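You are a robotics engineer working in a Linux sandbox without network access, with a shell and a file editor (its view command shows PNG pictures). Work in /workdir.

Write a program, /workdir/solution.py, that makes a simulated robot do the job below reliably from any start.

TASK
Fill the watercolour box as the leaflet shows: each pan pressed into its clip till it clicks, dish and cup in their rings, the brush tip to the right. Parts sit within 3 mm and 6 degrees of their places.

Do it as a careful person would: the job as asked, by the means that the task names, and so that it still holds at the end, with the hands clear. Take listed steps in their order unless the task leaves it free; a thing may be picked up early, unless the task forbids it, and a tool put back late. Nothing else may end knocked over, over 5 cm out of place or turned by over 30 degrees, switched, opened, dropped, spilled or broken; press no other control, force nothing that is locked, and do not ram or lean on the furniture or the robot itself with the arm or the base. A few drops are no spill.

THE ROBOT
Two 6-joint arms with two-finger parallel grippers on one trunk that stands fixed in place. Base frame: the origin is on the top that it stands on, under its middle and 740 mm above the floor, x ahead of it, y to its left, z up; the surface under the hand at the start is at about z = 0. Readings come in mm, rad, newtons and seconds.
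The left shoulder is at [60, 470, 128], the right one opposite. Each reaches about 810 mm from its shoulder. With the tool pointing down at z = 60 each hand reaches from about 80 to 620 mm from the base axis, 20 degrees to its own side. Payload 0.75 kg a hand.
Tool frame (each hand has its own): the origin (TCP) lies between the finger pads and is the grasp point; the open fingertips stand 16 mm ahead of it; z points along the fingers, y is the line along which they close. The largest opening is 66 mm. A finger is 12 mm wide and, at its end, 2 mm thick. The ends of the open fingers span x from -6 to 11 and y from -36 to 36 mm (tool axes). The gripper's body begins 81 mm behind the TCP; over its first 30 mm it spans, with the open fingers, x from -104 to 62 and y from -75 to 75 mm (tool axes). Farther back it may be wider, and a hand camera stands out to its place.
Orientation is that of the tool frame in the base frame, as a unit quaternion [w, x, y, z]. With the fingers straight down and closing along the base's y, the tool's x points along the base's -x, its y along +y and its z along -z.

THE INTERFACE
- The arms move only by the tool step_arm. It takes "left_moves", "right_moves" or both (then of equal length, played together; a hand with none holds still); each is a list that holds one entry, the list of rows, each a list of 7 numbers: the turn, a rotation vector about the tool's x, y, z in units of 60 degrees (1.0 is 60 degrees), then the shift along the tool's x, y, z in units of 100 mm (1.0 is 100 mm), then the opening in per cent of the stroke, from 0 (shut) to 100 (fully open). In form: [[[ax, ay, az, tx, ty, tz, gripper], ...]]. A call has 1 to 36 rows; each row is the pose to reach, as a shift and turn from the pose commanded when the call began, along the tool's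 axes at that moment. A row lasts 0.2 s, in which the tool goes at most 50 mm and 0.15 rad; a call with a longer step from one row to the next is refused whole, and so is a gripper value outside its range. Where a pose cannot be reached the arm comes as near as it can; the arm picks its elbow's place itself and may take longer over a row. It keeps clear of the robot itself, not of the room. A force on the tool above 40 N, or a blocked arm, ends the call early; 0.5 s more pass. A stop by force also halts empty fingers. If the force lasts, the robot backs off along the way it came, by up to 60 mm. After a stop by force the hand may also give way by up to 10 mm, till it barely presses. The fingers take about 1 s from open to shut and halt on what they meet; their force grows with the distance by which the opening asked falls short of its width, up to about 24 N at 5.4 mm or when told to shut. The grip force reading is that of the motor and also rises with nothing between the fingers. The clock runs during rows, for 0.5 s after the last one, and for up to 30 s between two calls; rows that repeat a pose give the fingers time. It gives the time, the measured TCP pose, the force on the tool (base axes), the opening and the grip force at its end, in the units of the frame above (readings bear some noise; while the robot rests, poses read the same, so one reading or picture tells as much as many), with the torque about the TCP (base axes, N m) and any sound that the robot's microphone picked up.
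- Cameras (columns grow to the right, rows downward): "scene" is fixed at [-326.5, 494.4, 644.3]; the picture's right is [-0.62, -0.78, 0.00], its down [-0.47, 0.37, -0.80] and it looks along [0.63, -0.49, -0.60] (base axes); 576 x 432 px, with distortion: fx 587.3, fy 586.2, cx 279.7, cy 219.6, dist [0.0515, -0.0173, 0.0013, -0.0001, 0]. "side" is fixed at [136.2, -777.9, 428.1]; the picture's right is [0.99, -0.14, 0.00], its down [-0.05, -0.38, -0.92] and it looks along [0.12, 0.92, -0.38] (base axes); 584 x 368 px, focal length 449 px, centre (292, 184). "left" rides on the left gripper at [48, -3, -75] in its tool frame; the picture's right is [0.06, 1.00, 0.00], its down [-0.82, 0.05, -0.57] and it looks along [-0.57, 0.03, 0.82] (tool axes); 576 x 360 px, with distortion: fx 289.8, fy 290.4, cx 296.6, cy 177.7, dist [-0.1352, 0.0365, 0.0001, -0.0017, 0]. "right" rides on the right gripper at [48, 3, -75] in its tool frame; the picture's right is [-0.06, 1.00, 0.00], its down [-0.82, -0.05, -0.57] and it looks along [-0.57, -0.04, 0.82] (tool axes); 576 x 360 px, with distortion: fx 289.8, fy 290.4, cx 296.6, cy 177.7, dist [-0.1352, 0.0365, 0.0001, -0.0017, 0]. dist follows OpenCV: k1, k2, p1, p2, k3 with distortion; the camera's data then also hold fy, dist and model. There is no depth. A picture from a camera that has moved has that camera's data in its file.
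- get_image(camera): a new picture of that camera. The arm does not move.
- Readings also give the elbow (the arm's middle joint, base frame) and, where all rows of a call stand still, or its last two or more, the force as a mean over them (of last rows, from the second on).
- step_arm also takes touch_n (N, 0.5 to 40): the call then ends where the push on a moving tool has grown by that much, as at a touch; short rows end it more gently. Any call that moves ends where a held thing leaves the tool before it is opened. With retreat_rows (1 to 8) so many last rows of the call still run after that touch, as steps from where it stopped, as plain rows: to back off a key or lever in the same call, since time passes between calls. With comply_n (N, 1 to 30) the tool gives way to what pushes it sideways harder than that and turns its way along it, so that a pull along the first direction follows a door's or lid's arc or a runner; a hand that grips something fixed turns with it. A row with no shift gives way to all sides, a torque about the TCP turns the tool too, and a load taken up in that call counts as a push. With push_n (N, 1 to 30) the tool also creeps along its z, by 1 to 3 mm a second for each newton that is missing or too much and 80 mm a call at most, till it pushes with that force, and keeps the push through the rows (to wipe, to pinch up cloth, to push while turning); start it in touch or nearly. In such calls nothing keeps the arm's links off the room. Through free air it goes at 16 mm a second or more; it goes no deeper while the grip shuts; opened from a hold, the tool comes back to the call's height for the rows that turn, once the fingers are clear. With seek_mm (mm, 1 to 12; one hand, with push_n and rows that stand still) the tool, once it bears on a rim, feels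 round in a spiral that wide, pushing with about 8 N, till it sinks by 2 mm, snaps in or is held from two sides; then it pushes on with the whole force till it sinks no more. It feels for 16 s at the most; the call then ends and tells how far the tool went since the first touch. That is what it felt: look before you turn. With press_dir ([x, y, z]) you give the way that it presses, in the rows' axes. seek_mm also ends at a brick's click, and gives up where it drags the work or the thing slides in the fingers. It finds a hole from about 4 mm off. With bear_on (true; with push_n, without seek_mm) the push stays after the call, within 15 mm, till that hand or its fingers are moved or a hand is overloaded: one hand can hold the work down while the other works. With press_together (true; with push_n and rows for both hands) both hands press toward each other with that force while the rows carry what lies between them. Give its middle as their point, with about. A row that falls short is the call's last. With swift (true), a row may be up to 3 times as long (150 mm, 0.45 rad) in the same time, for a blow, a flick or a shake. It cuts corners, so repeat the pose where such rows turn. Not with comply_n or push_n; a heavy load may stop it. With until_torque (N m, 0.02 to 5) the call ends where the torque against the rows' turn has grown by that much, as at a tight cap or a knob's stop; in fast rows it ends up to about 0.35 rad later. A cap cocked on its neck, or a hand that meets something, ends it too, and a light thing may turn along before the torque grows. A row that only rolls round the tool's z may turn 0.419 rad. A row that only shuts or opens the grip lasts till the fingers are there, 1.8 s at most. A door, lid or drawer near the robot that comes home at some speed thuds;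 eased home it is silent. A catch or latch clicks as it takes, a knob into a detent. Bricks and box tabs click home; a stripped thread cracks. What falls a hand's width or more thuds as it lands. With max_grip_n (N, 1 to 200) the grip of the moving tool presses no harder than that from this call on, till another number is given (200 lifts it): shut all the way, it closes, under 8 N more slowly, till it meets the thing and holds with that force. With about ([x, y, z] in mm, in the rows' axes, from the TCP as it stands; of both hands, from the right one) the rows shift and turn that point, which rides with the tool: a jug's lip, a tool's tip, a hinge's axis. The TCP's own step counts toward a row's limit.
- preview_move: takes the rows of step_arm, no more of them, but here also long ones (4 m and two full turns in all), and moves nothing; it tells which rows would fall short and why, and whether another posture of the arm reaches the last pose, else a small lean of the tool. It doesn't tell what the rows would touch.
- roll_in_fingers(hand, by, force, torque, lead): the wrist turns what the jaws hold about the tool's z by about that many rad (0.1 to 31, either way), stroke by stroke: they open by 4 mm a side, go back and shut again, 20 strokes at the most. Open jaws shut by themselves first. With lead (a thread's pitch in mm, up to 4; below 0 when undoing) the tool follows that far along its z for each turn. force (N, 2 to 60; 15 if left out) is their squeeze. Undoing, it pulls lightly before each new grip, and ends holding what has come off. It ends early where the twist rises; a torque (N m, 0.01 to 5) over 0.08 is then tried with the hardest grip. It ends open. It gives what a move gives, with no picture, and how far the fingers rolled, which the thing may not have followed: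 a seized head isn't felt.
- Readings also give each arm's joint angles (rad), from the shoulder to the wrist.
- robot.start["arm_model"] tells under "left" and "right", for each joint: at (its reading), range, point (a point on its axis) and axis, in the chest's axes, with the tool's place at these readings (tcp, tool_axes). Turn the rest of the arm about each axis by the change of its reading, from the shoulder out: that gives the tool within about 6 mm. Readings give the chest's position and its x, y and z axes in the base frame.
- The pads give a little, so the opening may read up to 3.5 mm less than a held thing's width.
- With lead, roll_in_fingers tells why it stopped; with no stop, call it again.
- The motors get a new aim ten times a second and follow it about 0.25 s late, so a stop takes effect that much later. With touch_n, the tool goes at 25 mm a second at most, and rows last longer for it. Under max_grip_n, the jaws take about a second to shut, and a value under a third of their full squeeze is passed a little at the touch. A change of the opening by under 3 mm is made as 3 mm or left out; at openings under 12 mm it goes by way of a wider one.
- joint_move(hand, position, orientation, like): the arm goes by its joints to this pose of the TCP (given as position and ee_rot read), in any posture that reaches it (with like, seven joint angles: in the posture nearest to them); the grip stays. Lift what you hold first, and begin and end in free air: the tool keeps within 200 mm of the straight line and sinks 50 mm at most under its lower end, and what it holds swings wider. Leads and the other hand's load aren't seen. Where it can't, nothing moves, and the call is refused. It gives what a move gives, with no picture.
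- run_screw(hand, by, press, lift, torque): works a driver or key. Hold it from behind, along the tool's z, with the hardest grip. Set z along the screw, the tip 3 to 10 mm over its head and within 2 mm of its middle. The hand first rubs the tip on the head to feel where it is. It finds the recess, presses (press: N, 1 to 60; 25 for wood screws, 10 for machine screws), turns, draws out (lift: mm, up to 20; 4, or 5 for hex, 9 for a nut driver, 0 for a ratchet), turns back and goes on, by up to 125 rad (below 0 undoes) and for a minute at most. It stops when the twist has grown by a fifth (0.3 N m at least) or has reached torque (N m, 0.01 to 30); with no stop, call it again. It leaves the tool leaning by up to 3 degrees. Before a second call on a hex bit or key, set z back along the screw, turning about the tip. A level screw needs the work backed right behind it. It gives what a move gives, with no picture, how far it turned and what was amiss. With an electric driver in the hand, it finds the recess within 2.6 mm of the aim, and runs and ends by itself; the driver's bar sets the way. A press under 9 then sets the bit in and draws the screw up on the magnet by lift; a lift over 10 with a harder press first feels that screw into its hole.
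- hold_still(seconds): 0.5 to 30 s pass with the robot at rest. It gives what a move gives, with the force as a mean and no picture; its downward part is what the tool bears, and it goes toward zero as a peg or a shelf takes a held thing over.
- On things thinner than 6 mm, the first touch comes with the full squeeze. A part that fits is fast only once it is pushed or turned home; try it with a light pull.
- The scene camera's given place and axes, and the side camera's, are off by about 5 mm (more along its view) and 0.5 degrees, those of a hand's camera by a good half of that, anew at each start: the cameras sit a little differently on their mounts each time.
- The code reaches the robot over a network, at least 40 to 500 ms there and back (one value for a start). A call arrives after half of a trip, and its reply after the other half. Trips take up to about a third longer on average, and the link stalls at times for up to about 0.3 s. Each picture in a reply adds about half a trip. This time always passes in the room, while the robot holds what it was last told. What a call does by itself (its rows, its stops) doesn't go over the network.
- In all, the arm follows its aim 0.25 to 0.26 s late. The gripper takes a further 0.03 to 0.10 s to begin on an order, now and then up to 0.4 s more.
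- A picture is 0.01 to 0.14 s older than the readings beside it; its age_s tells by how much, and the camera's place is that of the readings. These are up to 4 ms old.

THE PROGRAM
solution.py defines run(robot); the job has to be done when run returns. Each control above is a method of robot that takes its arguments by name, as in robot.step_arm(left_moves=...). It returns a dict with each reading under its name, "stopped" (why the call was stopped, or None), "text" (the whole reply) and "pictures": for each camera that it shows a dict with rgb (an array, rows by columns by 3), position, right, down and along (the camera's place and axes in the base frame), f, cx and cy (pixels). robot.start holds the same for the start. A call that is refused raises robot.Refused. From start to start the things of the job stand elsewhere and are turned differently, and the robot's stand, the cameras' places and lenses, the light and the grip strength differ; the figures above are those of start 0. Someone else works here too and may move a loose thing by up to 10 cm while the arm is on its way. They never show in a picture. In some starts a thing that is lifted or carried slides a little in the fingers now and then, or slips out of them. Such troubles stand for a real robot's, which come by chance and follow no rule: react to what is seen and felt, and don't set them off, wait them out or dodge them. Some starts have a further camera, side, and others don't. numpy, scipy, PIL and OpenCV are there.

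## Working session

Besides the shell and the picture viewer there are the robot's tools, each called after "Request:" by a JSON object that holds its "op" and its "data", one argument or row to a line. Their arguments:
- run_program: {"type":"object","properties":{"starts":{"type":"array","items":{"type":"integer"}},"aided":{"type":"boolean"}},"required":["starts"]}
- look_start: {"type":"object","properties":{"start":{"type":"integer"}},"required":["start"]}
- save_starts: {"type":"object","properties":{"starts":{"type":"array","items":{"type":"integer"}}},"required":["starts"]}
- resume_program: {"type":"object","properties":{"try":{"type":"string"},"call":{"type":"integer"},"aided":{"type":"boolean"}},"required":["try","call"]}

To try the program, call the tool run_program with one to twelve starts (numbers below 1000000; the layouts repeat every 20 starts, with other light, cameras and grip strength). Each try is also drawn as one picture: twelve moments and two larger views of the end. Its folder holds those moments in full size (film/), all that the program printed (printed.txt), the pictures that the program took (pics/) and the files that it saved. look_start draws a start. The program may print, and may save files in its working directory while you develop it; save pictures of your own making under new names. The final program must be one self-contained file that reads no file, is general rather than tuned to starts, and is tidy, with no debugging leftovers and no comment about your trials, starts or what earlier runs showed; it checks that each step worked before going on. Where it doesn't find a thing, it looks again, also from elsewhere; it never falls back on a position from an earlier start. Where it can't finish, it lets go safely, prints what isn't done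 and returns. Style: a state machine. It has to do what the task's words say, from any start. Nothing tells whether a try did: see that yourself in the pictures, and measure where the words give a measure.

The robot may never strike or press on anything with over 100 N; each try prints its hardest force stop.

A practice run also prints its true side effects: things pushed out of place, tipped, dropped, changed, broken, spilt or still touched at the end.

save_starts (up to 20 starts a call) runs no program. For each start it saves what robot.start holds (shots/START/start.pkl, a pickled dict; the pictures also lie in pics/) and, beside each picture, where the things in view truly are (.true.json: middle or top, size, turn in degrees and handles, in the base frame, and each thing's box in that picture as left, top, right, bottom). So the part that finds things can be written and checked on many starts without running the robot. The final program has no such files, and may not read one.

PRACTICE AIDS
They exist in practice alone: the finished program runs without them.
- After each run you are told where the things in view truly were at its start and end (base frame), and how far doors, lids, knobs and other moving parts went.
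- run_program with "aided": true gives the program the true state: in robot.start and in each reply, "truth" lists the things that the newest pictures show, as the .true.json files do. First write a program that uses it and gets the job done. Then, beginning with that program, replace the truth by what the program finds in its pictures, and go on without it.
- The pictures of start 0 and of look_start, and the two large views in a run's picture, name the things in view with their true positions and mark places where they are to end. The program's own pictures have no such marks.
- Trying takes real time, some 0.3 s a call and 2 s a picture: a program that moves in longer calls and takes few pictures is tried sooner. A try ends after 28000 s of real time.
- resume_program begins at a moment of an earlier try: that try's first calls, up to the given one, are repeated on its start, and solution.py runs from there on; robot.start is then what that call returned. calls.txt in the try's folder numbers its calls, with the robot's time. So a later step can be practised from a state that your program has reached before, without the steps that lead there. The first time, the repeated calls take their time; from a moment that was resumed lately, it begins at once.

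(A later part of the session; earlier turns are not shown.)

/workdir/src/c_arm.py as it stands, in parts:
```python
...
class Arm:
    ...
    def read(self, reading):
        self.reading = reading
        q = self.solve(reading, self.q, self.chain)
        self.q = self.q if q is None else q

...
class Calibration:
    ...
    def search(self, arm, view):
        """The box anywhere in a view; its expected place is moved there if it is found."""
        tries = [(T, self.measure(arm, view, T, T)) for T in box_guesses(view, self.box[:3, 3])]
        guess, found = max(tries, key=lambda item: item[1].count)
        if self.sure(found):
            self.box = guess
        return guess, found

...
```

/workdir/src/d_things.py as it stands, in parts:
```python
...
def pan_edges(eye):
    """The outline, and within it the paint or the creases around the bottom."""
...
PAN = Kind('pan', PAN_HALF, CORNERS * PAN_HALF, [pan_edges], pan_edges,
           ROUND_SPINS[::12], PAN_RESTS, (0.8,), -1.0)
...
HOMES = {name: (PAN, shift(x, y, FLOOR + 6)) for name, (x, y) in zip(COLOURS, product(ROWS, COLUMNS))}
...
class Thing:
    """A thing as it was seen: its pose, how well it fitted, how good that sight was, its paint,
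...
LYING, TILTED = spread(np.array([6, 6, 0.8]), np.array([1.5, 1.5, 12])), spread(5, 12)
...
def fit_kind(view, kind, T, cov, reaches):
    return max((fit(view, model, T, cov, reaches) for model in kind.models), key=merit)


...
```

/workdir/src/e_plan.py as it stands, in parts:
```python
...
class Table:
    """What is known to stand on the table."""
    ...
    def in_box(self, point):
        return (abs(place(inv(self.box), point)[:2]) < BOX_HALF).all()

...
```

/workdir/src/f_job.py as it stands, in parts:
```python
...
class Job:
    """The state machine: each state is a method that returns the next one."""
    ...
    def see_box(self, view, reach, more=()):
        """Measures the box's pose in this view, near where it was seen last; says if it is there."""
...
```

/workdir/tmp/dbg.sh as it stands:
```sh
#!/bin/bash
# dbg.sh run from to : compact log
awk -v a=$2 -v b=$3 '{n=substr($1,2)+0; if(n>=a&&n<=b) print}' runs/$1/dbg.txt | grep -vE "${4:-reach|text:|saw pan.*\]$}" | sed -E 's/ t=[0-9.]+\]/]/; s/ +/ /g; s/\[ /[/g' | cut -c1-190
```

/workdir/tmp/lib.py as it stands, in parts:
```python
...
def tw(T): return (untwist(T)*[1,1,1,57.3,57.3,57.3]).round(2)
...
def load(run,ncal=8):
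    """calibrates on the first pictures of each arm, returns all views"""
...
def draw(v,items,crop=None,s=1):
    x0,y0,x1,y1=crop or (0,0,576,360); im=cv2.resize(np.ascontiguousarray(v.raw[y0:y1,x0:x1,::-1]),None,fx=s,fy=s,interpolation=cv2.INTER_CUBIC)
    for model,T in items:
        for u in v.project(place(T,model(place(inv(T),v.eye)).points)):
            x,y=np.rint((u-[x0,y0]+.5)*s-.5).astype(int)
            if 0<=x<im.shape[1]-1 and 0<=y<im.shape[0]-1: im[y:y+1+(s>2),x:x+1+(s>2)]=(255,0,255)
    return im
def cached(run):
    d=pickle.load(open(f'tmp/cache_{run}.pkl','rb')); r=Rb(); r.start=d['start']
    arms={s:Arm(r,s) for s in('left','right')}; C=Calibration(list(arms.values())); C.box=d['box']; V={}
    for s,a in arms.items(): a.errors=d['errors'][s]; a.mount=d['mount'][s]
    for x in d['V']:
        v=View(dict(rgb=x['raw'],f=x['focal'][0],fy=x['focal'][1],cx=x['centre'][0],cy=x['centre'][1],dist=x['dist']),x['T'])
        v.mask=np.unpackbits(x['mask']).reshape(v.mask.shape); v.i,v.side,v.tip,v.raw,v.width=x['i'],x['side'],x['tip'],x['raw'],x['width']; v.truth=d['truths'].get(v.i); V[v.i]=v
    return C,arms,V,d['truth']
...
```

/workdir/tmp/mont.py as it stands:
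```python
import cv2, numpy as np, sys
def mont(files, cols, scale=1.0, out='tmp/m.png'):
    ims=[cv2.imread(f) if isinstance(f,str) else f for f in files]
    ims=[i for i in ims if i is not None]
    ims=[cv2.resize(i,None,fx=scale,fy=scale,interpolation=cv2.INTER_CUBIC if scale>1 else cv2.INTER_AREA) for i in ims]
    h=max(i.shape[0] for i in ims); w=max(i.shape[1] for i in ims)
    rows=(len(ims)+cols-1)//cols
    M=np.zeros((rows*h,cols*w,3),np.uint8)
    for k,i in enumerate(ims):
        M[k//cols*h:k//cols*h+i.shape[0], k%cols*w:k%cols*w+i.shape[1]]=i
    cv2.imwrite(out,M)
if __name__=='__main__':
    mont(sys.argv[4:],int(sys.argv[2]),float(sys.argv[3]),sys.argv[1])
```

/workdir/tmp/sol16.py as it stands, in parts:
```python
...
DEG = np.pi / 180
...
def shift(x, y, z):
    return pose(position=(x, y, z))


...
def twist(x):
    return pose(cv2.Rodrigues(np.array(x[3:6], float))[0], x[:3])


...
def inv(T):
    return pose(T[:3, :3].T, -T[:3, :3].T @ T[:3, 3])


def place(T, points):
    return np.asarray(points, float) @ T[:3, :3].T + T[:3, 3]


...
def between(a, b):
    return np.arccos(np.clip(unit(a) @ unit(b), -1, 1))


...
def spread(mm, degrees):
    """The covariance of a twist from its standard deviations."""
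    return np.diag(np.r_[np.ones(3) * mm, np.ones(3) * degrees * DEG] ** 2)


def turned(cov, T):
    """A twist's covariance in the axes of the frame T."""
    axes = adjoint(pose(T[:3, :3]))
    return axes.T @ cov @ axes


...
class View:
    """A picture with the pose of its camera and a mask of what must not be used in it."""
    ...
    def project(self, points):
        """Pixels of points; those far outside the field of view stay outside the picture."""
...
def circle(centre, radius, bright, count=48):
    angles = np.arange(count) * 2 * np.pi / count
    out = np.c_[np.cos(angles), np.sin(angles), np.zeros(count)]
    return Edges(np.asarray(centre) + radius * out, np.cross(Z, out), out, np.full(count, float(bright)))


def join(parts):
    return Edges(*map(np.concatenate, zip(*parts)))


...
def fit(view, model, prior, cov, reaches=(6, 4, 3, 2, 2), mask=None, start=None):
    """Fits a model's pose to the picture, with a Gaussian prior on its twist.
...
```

View /workdir/tmp/o.png

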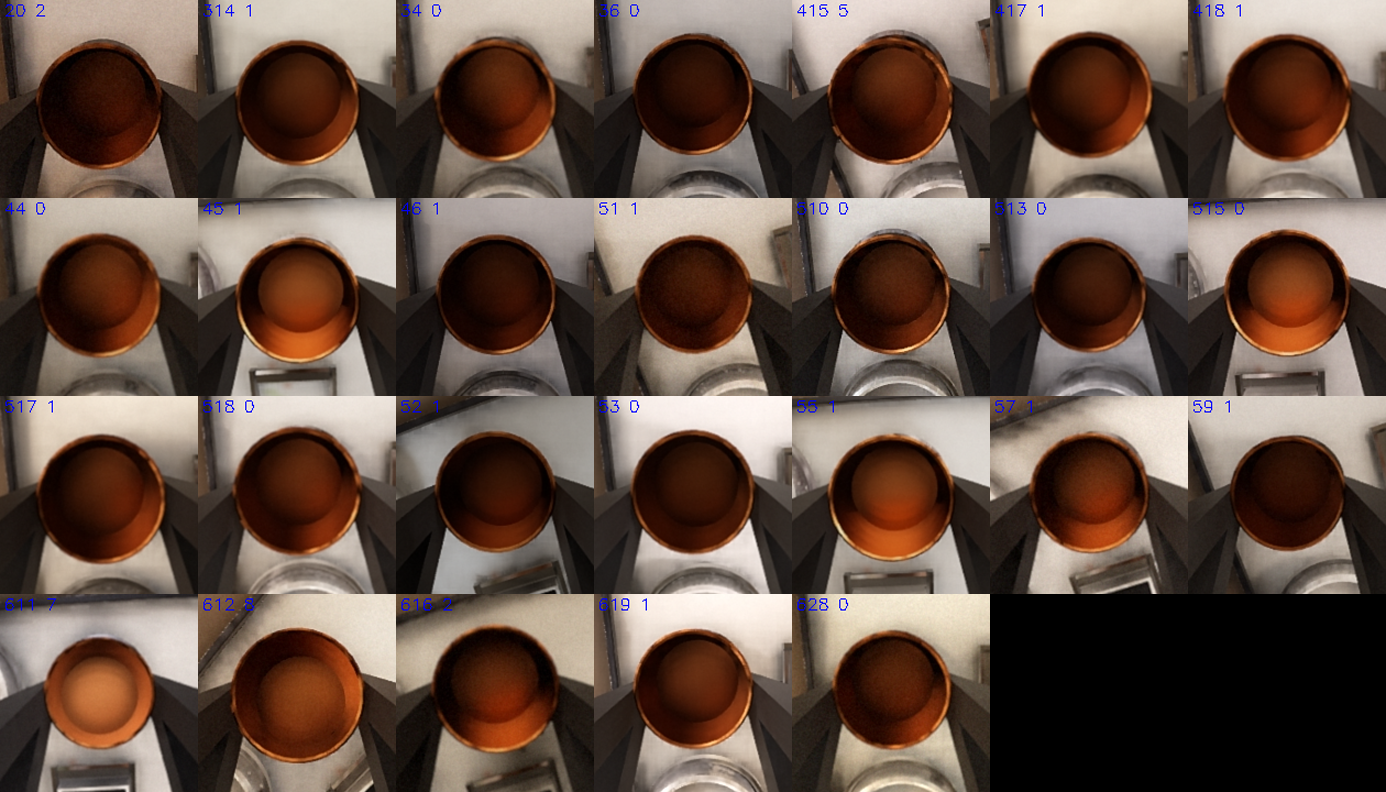

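```bash
cd /workdir; export OMP_NUM_THREADS=1 OPENBLAS_NUM_THREADS=1; cat > tmp/v8.py <<'E'
# collects the views in which dish, cup and brush were checked, with the box's pose in each
exec(open('tmp/lib.py').read())
import glob,re
S=[]
for f in sorted(glob.glob('tmp/cache_*.pkl')):
    run=f[10:-4]; L=open(f'runs/{run}/dbg.txt').read().split('\n'); state=None; calls={}
    for l in L:
        if '] == ' in l: state=l.split('== ')[1].split()[0]
        m=re.search(r' home (cup|dish|brush)',l)
        if m: calls.setdefault(int(l[1:].split()[0]),state)
    if not calls: continue
    C,arms,V,truth=cached(run); J=Job.__new__(Job); J.table=Table(C); J.arm=arms['right']; J.arm.clarity=0.7
    for c,state in calls.items():
        v=V[c]; tr={k:t for t in v.truth or [] for k in('cup','dish','brush') if k in t['name']}
        names=[n for n in HOMES if HOMES[n][0] is PAN]+[k for k in tr if J.table.in_box(np.array(tr[k]['centre']))]
        J.table.seated={n:Thing(HOMES[n][0],None,1,1,None,False) for n in names}; J.box_seen=C.box
        if J.see_box(v,9): S.append((run,c,state,v.__dict__,J.box_seen,names[10:],{k:(t['centre'],t['tilt']) for k,t in tr.items()}))
        else: print('no box',run,c)
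pickle.dump(S,open('tmp/homes.pkl','wb')); print(len(S))
E
python3 tmp/v8.py; cat > tmp/v9.py <<'E'
exec(open('tmp/lib.py').read())
S=pickle.load(open('tmp/homes.pkl','rb'))
lip=circle((0,0,0),16.3,1,90)
for run,c,state,d,box,names,tr in S:
    if 'cup' not in names: continue
    v=View.__new__(View); v.__dict__=d; top=box@HOMES['cup'][1]@shift(0,0,16.8)
    a=fit(v,lambda e:lip,top,spread(np.array([3,3,0.1]),0.1),(8,6,4,3,2,2)); b=fit(v,lambda e:lip,top,spread(np.array([3,3,0.1]),np.array([6,6,0.1])),(8,6,4,3,2,2))
    print(run[2:3]+run[9:],c,state[:3],tr['cup'][0][2],tr['cup'][1],'view %2.0f'%(between(v.eye-top[:3,3],Z)/DEG),tw(inv(top)@a.T)[:2].round(1),round(a.score,2),a.count,'|',tw(inv(top)@b.T)[[0,1,3,4]].round(1),round(b.score,2))
E
python3 tmp/v9.py
```

```text
no box 014_start15 1050
no box 014_start15 1140
no box 014_start15 1219
no box 014_start17 1008
no box 014_start17 1030
no box 014_start17 1053
no box 014_start18 1090
104
20 327 rel 33.0 0 view  6 [ 0.2 -0.5] 0.88 79 | [ 0.  -0.4 -1.  -1.8] 0.93
20 352 rel 33.0 0 view 50 [0. 0.] 0.0 0 | [0. 0. 0. 0.] 0.0
314 340 che 33.0 0 view  4 [ 0.1 -0.1] 0.82 74 | [ 0.1 -0.1 -0.3  1.1] 0.82
314 362 che 33.0 0 view 47 [0. 0.] 0.0 0 | [0. 0. 0. 0.] 0.0
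314 364 ins 33.0 0 view  6 [-0.9  2.1] 0.81 52 | [-0.8  2.   0.8 -0.3] 0.84
34 532 che 33.0 0 view  4 [0.9 0. ] 0.77 69 | [0.4 0.1 0.5 7.8] 0.66
34 557 che 33.0 0 view 42 [0. 0.] 0.0 0 | [0. 0. 0. 0.] 0.0
34 559 ins 33.0 0 view  5 [-0.3  1.5] 0.73 45 | [-0.2  1.3  0.8  0.4] 0.74
36 413 che 33.0 0 view  5 [-1.  -0.2] 0.74 67 | [-0.7 -0.1  1.3  7.5] 0.79
36 441 che 33.0 0 view  7 [-4.   0.2] 0.78 70 | [-3.2  0.1  1.1  8.5] 0.83
36 462 che 33.0 0 view 44 [0. 0.] 0.0 0 | [0. 0. 0. 0.] 0.0
36 464 ins 33.0 0 view  5 [-0.5  1.7] 0.76 48 | [-0.4  1.6  1.8 -0.7] 0.77
415 1120 che 33.0 0 view  2 [ 5.4 -1.2] 0.2 18 | [ 5.6 -1.5  0.1 -0.7] 0.21
415 1142 ins 33.0 0 view  5 [ 0.2 -0.4] 0.72 48 | [ 0.1 -0.3  0.1 -1.8] 0.76
415 1217 ins 33.0 0 view 45 [3.5 2.9] 0.57 51 | [4.  2.3 3.9 4.4] 0.61
417 1051 che 33.0 0 view 45 [0. 0.] 0.0 0 | [0. 0. 0. 0.] 0.0
418 1115 che 33.0 0 view 48 [0. 0.] 0.0 0 | [0. 0. 0. 0.] 0.0
418 1117 ins 33.0 0 view  8 [-0.2  8.9] 0.52 32 | [-0.1  9.3 10.6  2.8] 0.56
44 399 che 33.0 0 view  4 [ 1.8 -0.2] 0.84 76 | [ 1.7 -0.2  1.1 -1.4] 0.88
44 419 che 33.0 0 view 45 [0. 0.] 0.0 0 | [0. 0. 0. 0.] 0.0
44 421 ins 33.0 0 view  3 [ 0.9 -3.4] 0.75 47 | [ 0.9 -3.4 -0.8 -0.8] 0.76
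45 993 che 33.0 0 view  6 [ 0.4 -0.1] 0.89 80 | [ 0.4 -0.1 -1.3  0.1] 0.9
45 1014 che 33.0 0 view 44 [0. 0.] 0.0 0 | [0. 0. 0. 0.] 0.0
45 1016 ins 33.0 0 view  5 [0.3 1. ] 0.69 44 | [ 0.3  0.8 -0.6 -0.3] 0.72
45 1360 ins 33.0 0 view 46 [1.1 7.6] 0.71 64 | [ 0.6  7.8 -1.8  4.5] 0.82
46 350 che 33.0 0 view  4 [-0.3 -0. ] 0.93 84 | [-0.3 -0.   0.2 -0.4] 0.96
46 370 che 33.0 0 view 44 [0. 0.] 0.0 0 | [0. 0. 0. 0.] 0.0
46 372 ins 33.0 0 view  5 [-0.8  2.1] 0.78 51 | [-0.8  2.  -0.2 -0.4] 0.8
51 342 che 33.0 0 view  4 [-0.4  4.4] 0.92 83 | [-0.5  4.4  0.1 -0.8] 0.94
51 365 che 33.0 0 view 44 [0. 0.] 0.0 0 | [0. 0. 0. 0.] 0.0
51 367 ins 33.0 0 view  5 [-0.4  2.2] 0.91 58 | [-0.4  2.2  0.7 -0. ] 0.91
510 328 che 33.0 0 view  5 [ 0.1 -0.7] 0.91 82 | [-0.2 -0.6  1.  10.5] 0.73
510 348 che 33.0 0 view 42 [0. 0.] 0.0 0 | [0. 0. 0. 0.] 0.0
510 350 ins 33.0 0 view  4 [ 0.5 -1.2] 0.81 52 | [ 0.9 -3.1 -1.2 -0.8] 0.84
513 395 che 33.0 0 view  4 [2.2 0.5] 0.81 73 | [ 2.2  0.6 -0.1 -0.1] 0.84
513 416 che 33.0 0 view 39 [0. 0.] 0.0 0 | [0. 0. 0. 0.] 0.0
513 418 ins 33.0 0 view  5 [-0.2  1.2] 0.88 58 | [-0.2  1.2 -0.2 -0.2] 0.89
515 477 che 33.0 0 view  5 [0. 0.] 0.96 86 | [ 0.   0.  -0.  -0.3] 0.97
515 497 che 33.0 0 view 43 [0. 0.] 0.0 0 | [0. 0. 0. 0.] 0.0
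515 499 ins 33.0 0 view  6 [-0.5  2. ] 0.65 39 | [-0.4  1.9  2.6 -2. ] 0.69
515 662 ins 33.0 0 view  5 [-0.4  1.3] 0.63 43 | [-0.6  1.4 -2.  -2.8] 0.74
517 357 che 33.0 0 view  5 [0.2 0.3] 0.86 77 | [ 0.2  0.3  0.1 -1.2] 0.86
517 378 che 33.0 0 view 42 [0. 0.] 0.0 0 | [0. 0. 0. 0.] 0.0
517 380 ins 33.0 0 view  6 [-0.2  1.5] 0.59 36 | [-0.2  1.1  1.6  0.1] 0.61
518 367 che 33.0 0 view  3 [ 0.2 -0.2] 0.82 74 | [ 0.2 -0.3  0.3  1.2] 0.84
518 387 che 33.0 0 view 46 [0. 0.] 0.0 0 | [0. 0. 0. 0.] 0.0
518 389 ins 33.0 0 view  5 [-0.5  1.9] 0.71 48 | [-0.3  0.6 -0.5 -0.8] 0.68
52 313 che 33.0 0 view  4 [-0.5  4.1] 0.28 25 | [-0.9  5.3 -1.4 -4.3] 0.61
52 333 che 33.0 0 view 45 [0. 0.] 0.0 0 | [0. 0. 0. 0.] 0.0
52 335 ins 33.0 0 view 10 [-0.4  9.5] 0.6 33 | [-0.2  9.7  7.2  1.7] 0.8
53 341 che 33.0 0 view  4 [-0.3 -0.3] 0.9 81 | [-0.2 -0.2 -0.8  3.6] 1.0
53 361 che 33.0 0 view 46 [0. 0.] 0.0 0 | [0. 0. 0. 0.] 0.0
53 363 ins 33.0 0 view  6 [-0.5  2.2] 0.83 50 | [-0.5  2.2  0.5 -0.9] 0.85
55 312 che 33.0 0 view  6 [ 0.6 -0.2] 0.82 74 | [  0.6  -0.4 -10.7  10.5] 0.72
55 332 che 33.0 0 view 43 [0. 0.] 0.0 0 | [0. 0. 0. 0.] 0.0
55 334 ins 33.0 0 view  4 [-0.2  1.6] 0.82 54 | [-0.2  1.7  0.1 -1.4] 0.79
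57 339 che 33.0 0 view  7 [-0.4 -0.3] 0.82 74 | [-0.5 -0.4  2.3 -1.4] 0.86
57 361 che 33.0 0 view 47 [0.7 0.4] 0.92 12 | [ 0.8  0.3 -1.5 -0.3] 0.92
57 364 ins 33.0 0 view  5 [-0.7  1.6] 0.74 50 | [-0.7  1.6 -0.   0. ] 0.74
59 336 che 33.0 0 view  5 [-1.2  0.3] 0.84 76 | [-1.   0.6 -5.   3.7] 0.96
59 356 che 33.0 0 view 44 [0. 0.] 0.0 0 | [0. 0. 0. 0.] 0.0
59 358 ins 33.0 0 view  6 [-1.   2.2] 0.91 60 | [-1.   2.2 -1.4 -0.4] 0.92
611 474 che 33.0 0 view  5 [ 0.6 -0.3] 0.68 61 | [ 0.5 -0.2 -2.7 -1.4] 0.69
611 642 ins 33.0 0 view  5 [-0.5  1.8] 0.74 48 | [ 0.3  0.8  1.4 -0.4] 0.5
611 831 ins 33.0 0 view  5 [-0.6  1.8] 0.78 51 | [ 0.4  0.5 -1.  -0. ] 0.61
612 453 che 36.0 12 view  4 [-1.3 -1.9] 0.93 84 | [-1.1 -1.6 -6.8  3.8] 1.0
612 487 che 36.0 12 view 50 [0. 0.] 0.0 0 | [0. 0. 0. 0.] 0.0
612 490 ins 36.0 12 view  4 [-1.8 -2. ] 0.87 53 | [-1.8 -2.  -0.7 -1.4] 0.87
612 492 ins 36.0 12 view  8 [-1.9 -1.4] 0.86 64 | [-2.  -1.6  5.6 -4.7] 0.95
612 494 ins 36.0 12 view 19 [-0.6 -3.1] 0.77 64 | [-1.3 -2.4  8.8 -2.3] 0.79
616 424 che 33.0 0 view  3 [-0.  0.] 0.9 81 | [-0.1 -0.   0.7 -0.7] 0.88
616 444 che 33.0 0 view 43 [0. 0.] 0.0 0 | [0. 0. 0. 0.] 0.0
616 446 ins 33.0 0 view  6 [-0.2  1.4] 0.76 47 | [-0.2  1.2  3.7 -0.6] 0.84
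619 616 che 33.0 0 view  5 [-0.2 -0.1] 0.8 72 | [-0.4 -0.1  0.2 -2.8] 0.79
619 653 che 33.0 0 view 47 [ 0.1 -2. ] 0.59 10 | [ 0.2 -1.4 -2.2  1.8] 0.5
619 656 ins 33.0 0 view  5 [-0.8  1.7] 0.81 55 | [-0.6  1.8 -5.4 -0.5] 0.74
619 797 ins 33.0 0 view 44 [ 0.  -1.4] 0.86 77 | [-0.  -1.2 -0.4  1.9] 0.83
628 538 che 33.0 0 view  4 [-0.   0.6] 0.82 74 | [-0.   0.7 -1.8  0.1] 0.84
628 557 che 33.0 0 view 39 [0. 0.] 0.0 0 | [0. 0. 0. 0.] 0.0
628 559 ins 33.0 0 view  4 [-0.5 -3.2] 0.81 52 | [-0.5 -3.4  1.3  1.4] 0.81
```

```bash
cd /workdir; python3 - <<'E'
import glob,re,numpy as np
R={}
for f in sorted(glob.glob('runs/01[56]_*/dbg.txt')):
    for l in open(f):
        if '] == ' in l: state=l.split('== ')[1].split()[0]
        m=re.search(r' home (cup|dish|brush) \[(.*)\] (\S+) (\S+)',l)
        if m:
            x=np.array(m[2].split(),float); R.setdefault((m[1],state),[]).append('%s:%.1f/%.1f/%.2f'%(f[7]+f[14:-8],np.linalg.norm(x[:3]),np.linalg.norm(x[3:]),float(m[3])))
for k,v in R.items(): print(k,' '.join(v))
E
```

```text
('dish', 'check') 51:0.9/0.8/0.98 510:1.2/0.6/1.00 513:1.4/0.8/0.96 515:0.9/6.5/0.78 517:0.5/1.0/0.94 518:0.9/1.4/0.94 52:1.1/0.7/0.95 53:0.9/1.0/1.00 55:0.8/0.5/0.99 57:0.3/0.9/0.92 59:1.1/0.2/0.99 611:0.6/0.1/0.99 612:0.7/0.2/1.00 616:0.1/0.3/0.81 619:1.5/0.2/0.95 628:0.5/0.2/0.94
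('cup', 'check') 51:0.3/0.4/0.92 510:0.9/0.6/0.90 513:0.8/0.8/0.79 515:0.2/0.3/0.94 517:0.4/0.5/0.81 518:0.6/0.2/0.87 52:0.8/1.5/0.94 53:1.0/1.0/0.96 55:0.6/1.3/0.83 57:0.5/1.4/0.88 59:0.8/2.1/0.91 611:0.9/0.2/0.71 612:2.5/0.2/0.98 616:0.3/0.1/0.91 619:0.9/0.1/0.80 628:0.6/0.1/0.84
('brush', 'check') 51:0.6/1.1/0.96 510:0.4/0.3/0.92 513:1.7/0.4/0.94 515:1.0/0.5/0.92 517:1.8/0.2/0.97 518:0.8/0.7/0.96 52:1.0/1.0/0.94 53:1.6/0.4/0.97 55:1.3/0.3/0.94 57:1.2/0.6/0.94 59:0.6/0.5/0.97 612:0.9/0.3/0.94 616:1.2/0.4/0.94 619:1.3/0.5/0.97 628:1.7/0.4/0.95
('dish', 'inspect') 51:0.8/1.1/0.91 510:1.3/1.7/0.91 513:0.5/1.8/0.85 517:1.0/1.7/0.80 518:1.2/2.7/0.91 52:1.4/1.2/0.90 53:1.0/1.7/0.89 55:1.3/1.7/0.88 57:0.9/2.1/0.89 59:0.8/2.1/0.91 611:0.3/0.6/0.84 611:0.4/0.5/0.84 612:0.9/0.9/0.85 616:0.4/0.7/0.75 619:1.2/0.9/0.89 619:1.1/0.6/0.72 628:0.4/0.9/0.85
('cup', 'inspect') 51:1.2/1.2/0.88 510:1.1/1.4/0.80 513:2.0/4.1/0.85 515:1.3/1.9/0.73 515:0.4/0.5/0.79 517:0.8/1.7/0.62 518:1.3/1.9/0.70 52:1.3/2.0/0.87 53:1.2/2.0/0.83 55:0.8/1.1/0.82 57:1.1/1.6/0.76 59:1.4/1.9/0.92 611:1.7/0.3/0.70 611:1.9/0.2/0.78 612:2.9/0.4/0.90 612:3.0/1.3/0.68 612:1.7/0.6/0.65 616:1.2/0.3/0.76 619:1.4/0.3/0.87 619:0.9/0.7/0.53 628:1.6/0.3/0.77
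('brush', 'inspect') 51:1.7/3.3/0.96 510:0.5/0.7/0.96 513:0.5/1.0/0.98 515:0.4/1.2/0.94 515:0.3/1.1/0.99 517:1.0/0.6/0.95 518:1.2/1.3/0.97 52:0.5/0.5/1.00 53:1.9/0.8/1.00 55:1.0/1.2/0.98 57:0.2/0.4/0.98 59:1.1/0.7/0.92 612:1.4/0.1/0.85 616:0.5/0.4/0.93 619:2.1/0.2/0.96 619:1.4/0.4/0.97 628:0.8/0.2/1.00
```

```bash
cd /workdir; export OMP_NUM_THREADS=1 OPENBLAS_NUM_THREADS=1; cat runs/016_start19/printed.txt; grep -nE "INJECT|TROUBLE" runs/016_start19/dbg.txt | cut -c1-160
```

```text
yellow: injected slip
yellow: the left arm fell short
red: injected slip
pink: injected slip
green: injected slip
brown: injected slip
brown: there is no way to grip it where it lies
dish: injected slip
cup: injected slip
brush: injected slip
brown: no free way leads there
brown: the left arm was stopped: stopped in row 6 (left hand): the force on the tool passed its limit at 45 N (the readings are from after the stop); the commanded pose is now the measured one
The box is filled.
79:[64 t=148.3] == INJECTED DROP [332.45  75.03  50.21]
80:[65 t=149.4] TROUBLE injected slip
106:[77 t=178.2] TROUBLE the left arm fell short
228:[173 t=361.0] == INJECTED DROP [360.42  32.88  53.52]
229:[174 t=362.1] TROUBLE injected slip
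330:[242 t=497.5] == INJECTED DROP [337.34 -32.26  54.28]
331:[243 t=498.6] TROUBLE injected slip
477:[350 t=664.1] == INJECTED DROP [271.7   75.23  53.59]
478:[351 t=665.3] TROUBLE injected slip
528:[388 t=736.0] == INJECTED DROP [254.95  57.75  69.52]
529:[389 t=737.1] TROUBLE injected slip
654:[563 t=1175.9] == INJECTED DROP [ 423.76 -222.69   48.14]
655:[564 t=1177.0] TROUBLE injected slip
697:[593 t=1233.8] == INJECTED DROP [ 347.15 -283.04   56.31]
698:[594 t=1235.0] TROUBLE injected slip
742:[626 t=1283.2] == INJECTED DROP [236.16 -45.66  54.13]
743:[627 t=1284.4] TROUBLE injected slip
795:[697 t=1426.8] TROUBLE no free way leads there
844:[733 t=1510.3] TROUBLE the left arm was stopped: stopped in row 6 (left hand): the force on the tool passed its limit at 45 N (the readings are from after t
```

```bash
cd /workdir; export OMP_NUM_THREADS=1 OPENBLAS_NUM_THREADS=1; tmp/dbg.sh 016_start19 386 440 "text:|reach|choose|plan_grip|approach" | cut -c1-170 | head -40; echo ...;  tmp/dbg.sh 016_start19 656 770 "choose|plan_grip|approach" | cut -c1-200; python3 - <<'E'
import pickle
st,log=pickle.load(open('runs/016_start19/log.pkl','rb')); last=None
for i in range(385,790):
    n,kw,r=log[i-1]
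    if n=='get_image':
        x=[(t['name'][:6],t['centre'],t['yaw'],t['tilt']) for t in r.get('truth') or [] if 'brown' in t['name'] or 'box' in t['name'] and 'enamel' in t['name']]
        if x!=last and len(x)==2: print(i,x); last=x
E
```

```text
[386] == carry brown
[388] == INJECTED DROP [254.95 57.75 69.52]
[389] TROUBLE injected slip
[389] == recover brown
[392] == look_around brown
[394] saw pan [306.93 111.34 17.33 -0. -0. 2.32] 0.98 [43.92 38.01 33.73]
[396] saw pan [281.97 43.4 21.41 50.04 -3.42 2.39] 0.81 None
[396] == examine brown
[399] saw pan [307.3 111.97 17.08 0. 0. 0.18] 0.98 [56.61 49.08 45.3 ]
[399] == survey brown
[407] saw pan [304.12 110.69 17.7 0. -0. 0.6 ] 0.96 [56.92 50.34 46.95]
[407] saw pan [306. 111.67 17.57 -0. 0. 2.27] 0.97 [73.71 66.46 65.13]
[411] saw pan [308.23 111.82 17.24 -0. 0. 1.19] 0.98 [46.88 40.36 37.51]
[416] saw pan [307.42 111.11 17.38 0. -0. 2.08] 1.0 [47.89 41. 36.98]
[420] saw pan [306.74 111.51 17.78 -0. 0. 1.63] 1.0 [51.21 44.8 42.52]
[422] saw pan [306.42 111.19 17.57 -0. 0. 1.82] 0.98 [49.66 42.52 39.98]
[424] saw pan [305.38 110.59 17.63 -0. -0. 2.16] 0.99 [55.04 47.48 43.39]
[436] saw pan [308.23 111.82 17.24 -0. 0. 1.19] 0.98 [46.88 40.36 37.51]
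[436] saw pan [258.83 26.06 34.8 -136.93 -82.81 5.4 ] 0.99 None
[436] == examine brown
[439] saw pan [306.54 111.3 16.94 0. -0. 2.23] 0.95 [44.84 38.63 34.45]
[439] saw pan [255.37 25.96 34.33 -122.88 -75.51 15.09] 0.93 None
[439] plan left [255.37 25.96 34.33 -122.88 -75.51 15.09] pick [0.35 -0.04 -0.94] hold [-0. -0. 1. 42.89 42.89 82.4 ] 45.0 [257.3 147.54 22. -75.74 58.11 -58.11] False
...
[656] box [0.06 -0.58 0.47 -0.01 -0.03 0.02] 0.85 286
[656] home dish [0.43 -0.96 -0.53 -0.21 -0.86 0. ] 0.89 158
[656] home cup [-0.54 1.18 0.46 -0.24 -0.12 -0. ] 0.87 59
[656] home brush [2.06 0.02 0.45 -0.01 0.16 -0.13] 0.96 43
[657] == survey brown
[694] saw pan [259.54 27.88 34.23 150.58 98.65 0. ] 0.98 None
[694] saw pan [226.39 47.72 33.91 -121.49 26.09 -104.05] 0.85 None
[694] == examine brown
[697] saw pan [258.34 28.2 34.5 150.26 99.13 0. ] 0.94 None
[697] plan left [258.34 28.2 34.5 150.26 99.13 0. ] pick [-0.59 0.25 -0.77] hold [0. -0. 1. -31.3 -31.3 86. ] 45.0 [277.16 126.3 22.49 79.81 -61.24 -56.11] False
[697] tight route -inf
[697] TROUBLE no free way leads there
[697] == recover brown
[700] == look_around brown
[700] plan left [258.34 28.2 34.5 150.26 99.13 0. ] pick [0.65 -0.28 -0.71] hold [0. -0. 1. -35.18 -35.18 84.93] 38.0 [277.16 126.3 22. 75.74 -58.11 -58.11] False
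[702] saw pan [258.2 29.42 34.59 150.02 99.49 0. ] 0.97 None
[702] tri [258.03 28.44 34.09 150.26 99.12 0. ]
[702] hover [-0.56 -0.1 0.02 -0. -0. 0. ]
[702] == grip brown
[703] reach [0.45 -2.34 -0.7 ]
[704] reach [0.23 -0.39 -0.2 ]
[705] grip 28.8 [-0.35 5.15 1.63]
[706] == set_down brown
[712] == look_around brown
[715] saw pan [274.67 127.85 21.85 61.85 79.78 79.78] 0.85 None
[715] == examine brown
[718] saw pan [274.44 127.36 22.18 -61.87 -79.74 79.74] 1.0 None
[718] plan left [274.44 127.36 22.18 -61.87 -79.74 79.74] pick [0.68 0.18 -0.71] hold [-0. 0. 1. -100.85 -100.85 41.77] 45.0 [276.98 168.3 18.5 -0. -0. -75.01] False
[720] saw pan [273.56 127.12 26.83 -119.71 -14.95 -119.71] 0.82 None
[720] tri [273.56 127.12 26.83 -119.71 -14.95 -119.71]
[720] hover [3.14 0.73 -2.44 89.84 127.21 -90.07]
[720] plan left [273.56 127.12 26.83 -119.71 -14.95 -119.71] pick [-0.69 -0.17 -0.71] hold [-0. 0. 1. 166.31 -0. -68.89] 34.0 [276.98 168.3 18.5 -0. -0. 15. ] False
[723] saw pan [276.24 122.03 26.48 11.33 -89.49 11.33] 0.91 None
[723] tri [276.24 122.03 26.48 11.33 -89.49 11.33]
[723] hover [-0.21 -5.6 0.29 -127.15 0. 127.15]
[723] plan left [276.24 122.03 26.48 11.33 -89.49 11.33] pick [0.68 0.18 -0.71] hold [-0. 0. 1. 166.31 -0. -68.89] 34.0 [276.98 168.3 18.5 -0. -0. 15. ] False
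[726] saw pan [275.79 122.38 26.24 11.24 -89.5 11.24] 0.84 None
[726] tri [275.79 122.38 26.24 11.24 -89.5 11.24]
[726] hover [-0.42 -0.46 -0.08 -0.08 -0. 0.08]
[726] == grip brown
[727] reach [-0.46 -1.47 0.3 ]
[728] reach [-2.93 1.03 -6.97]
[729] reach [-3.1 2.11 -6.98]
[730] reach [-2.46 3.75 -7.19]
[731] reach [-2.02 4.71 -7.48]
[732] reach [-0.41 6.67 -7.42]
[733] text: stopped in row 6 (left hand): the force on the tool passed its limit at 45 N (the readings are from after the stop); the commanded pose is now the measured one
[733] TROUBLE the left arm was stopped: stopped in row 6 (left hand): the force on the tool passed its limit at 45 N (the readings are from after the stop); the commanded pose is now the mea
[733] == recover brown
[736] == look_around brown
[736] plan left [275.79 122.38 26.24 11.24 -89.5 11.24] pick [0.69 0.17 -0.71] hold [0. 0. 1. 0. 135.01 0. ] 34.0 [278.21 168.63 21.01 -14.39 -1.89 -164.43] False
[739] == survey brown
[747] saw pan [272.12 126.86 21.47 -61.14 -80.68 80.68] 0.76 None
[747] saw pan [273.29 126.94 21.47 61.91 79.7 79.7 ] 1.0 None
[747] == examine brown
[750] saw pan [274.15 127.07 21.9 -61.71 -79.95 79.95] 0.99 None
[750] plan left [274.15 127.07 21.9 -61.71 -79.95 79.95] pick [0.68 0.18 -0.71] hold [0. 0. 1. 100.85 100.85 41.77] 45.0 [278.21 168.63 20.06 -8.53 6.54 -74.8 ] False
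[753] saw pan [274.61 128.22 21.74 -61.96 -79.63 79.63] 1.0 None
[753] tri [274.36 127.33 22.08 -62.05 -79.51 79.51]
[753] hover [-0.32 0.2 0.06 0.44 0. 0.44]
[753] == grip brown
[754] reach [1.79 -2.13 11.1 ]
[755] reach [-0.07 0.85 0.19]
[756] reach [1.22 -1.71 6.77]
[757] reach [1.36 0.7 -1. ]
[758] grip 28.8 [-0.29 -0.42 -0.7 ]
[759] == set_down brown
[765] == look_around brown
[768] saw pan [274.29 171.43 17.36 0. 0. 105.89] 0.94 [139.2 70.94 30.18]
[768] plan left [274.29 171.43 17.36 0. 0. 105.89] pick [-0.33 -0.09 -0.94] hold [-0.86 0. 2.36 -116.41 116.41 -20.53] 45.0 [-12. 4. 22.1 0. 0. 0. ] True
[770] saw pan [274.56 171.85 17.6 0. 0. 105.59] 1.0 [159.81 85.56 42.14]
[770] hover [-0.27 0.34 -0.35 -0.1 0. 0.28]
[770] == grip brown
```

```bash
cd /workdir; export OMP_NUM_THREADS=1 OPENBLAS_NUM_THREADS=1; cat > tmp/v10.py <<'E'
exec(open('tmp/lib.py').read())
C,arms,V,truth=cached('016_start19')
def P(x): return twist(np.array(x)/[1,1,1,57.3,57.3,57.3])
A=P([274.44,127.36,22.18,-61.87,-79.74,79.74]); B=P([273.56,127.12,26.83,-119.71,-14.95,-119.71]); ims=[]
for c in(715,718,720,723,726):
    v=V[c]; fs=[fit_kind(v,PAN,T,turned(LYING,T),(10,4,3,2,2)) for T in(A,B)]
    print(c,[(tw(f.T)[:3],round(f.score,2),f.count,len(pan_edges(place(inv(f.T),v.eye)).points)) for f in fs])
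    u=v.project(A[:3,3]).astype(int); crop=(u[0]-55,u[1]-55,u[0]+55,u[1]+55) if u[1]>55 else (u[0]-55,0,u[0]+55,110)
    ims.append(draw(v,[(pan_edges,fs[0].T)],crop,3))
mont(ims,5,0.9,'tmp/o.png')
E
python3 tmp/v10.py
```

```text
715 [(array([275.32, 128.3 ,  22.47]), np.float64(0.85), 94, 110), (array([272.07, 133.06,  26.83]), np.float64(0.82), 90, 110)]
718 [(array([274.51, 127.53,  22.46]), np.float64(1.0), 138, 138), (array([274.45, 121.7 ,  26.83]), np.float64(0.23), 45, 192)]
720 [(array([275.52, 128.83,  22.61]), np.float64(0.68), 75, 110), (array([271.77, 123.24,  26.65]), np.float64(0.45), 50, 110)]
723 [(array([273.55, 127.01,  22.83]), np.float64(0.83), 91, 110), (array([274.3 , 125.44,  26.64]), np.float64(0.82), 90, 110)]
726 [(array([275.73, 127.83,  22.16]), np.float64(0.78), 78, 110), (array([271.05, 125.72,  26.7 ]), np.float64(0.23), 25, 110)]
```

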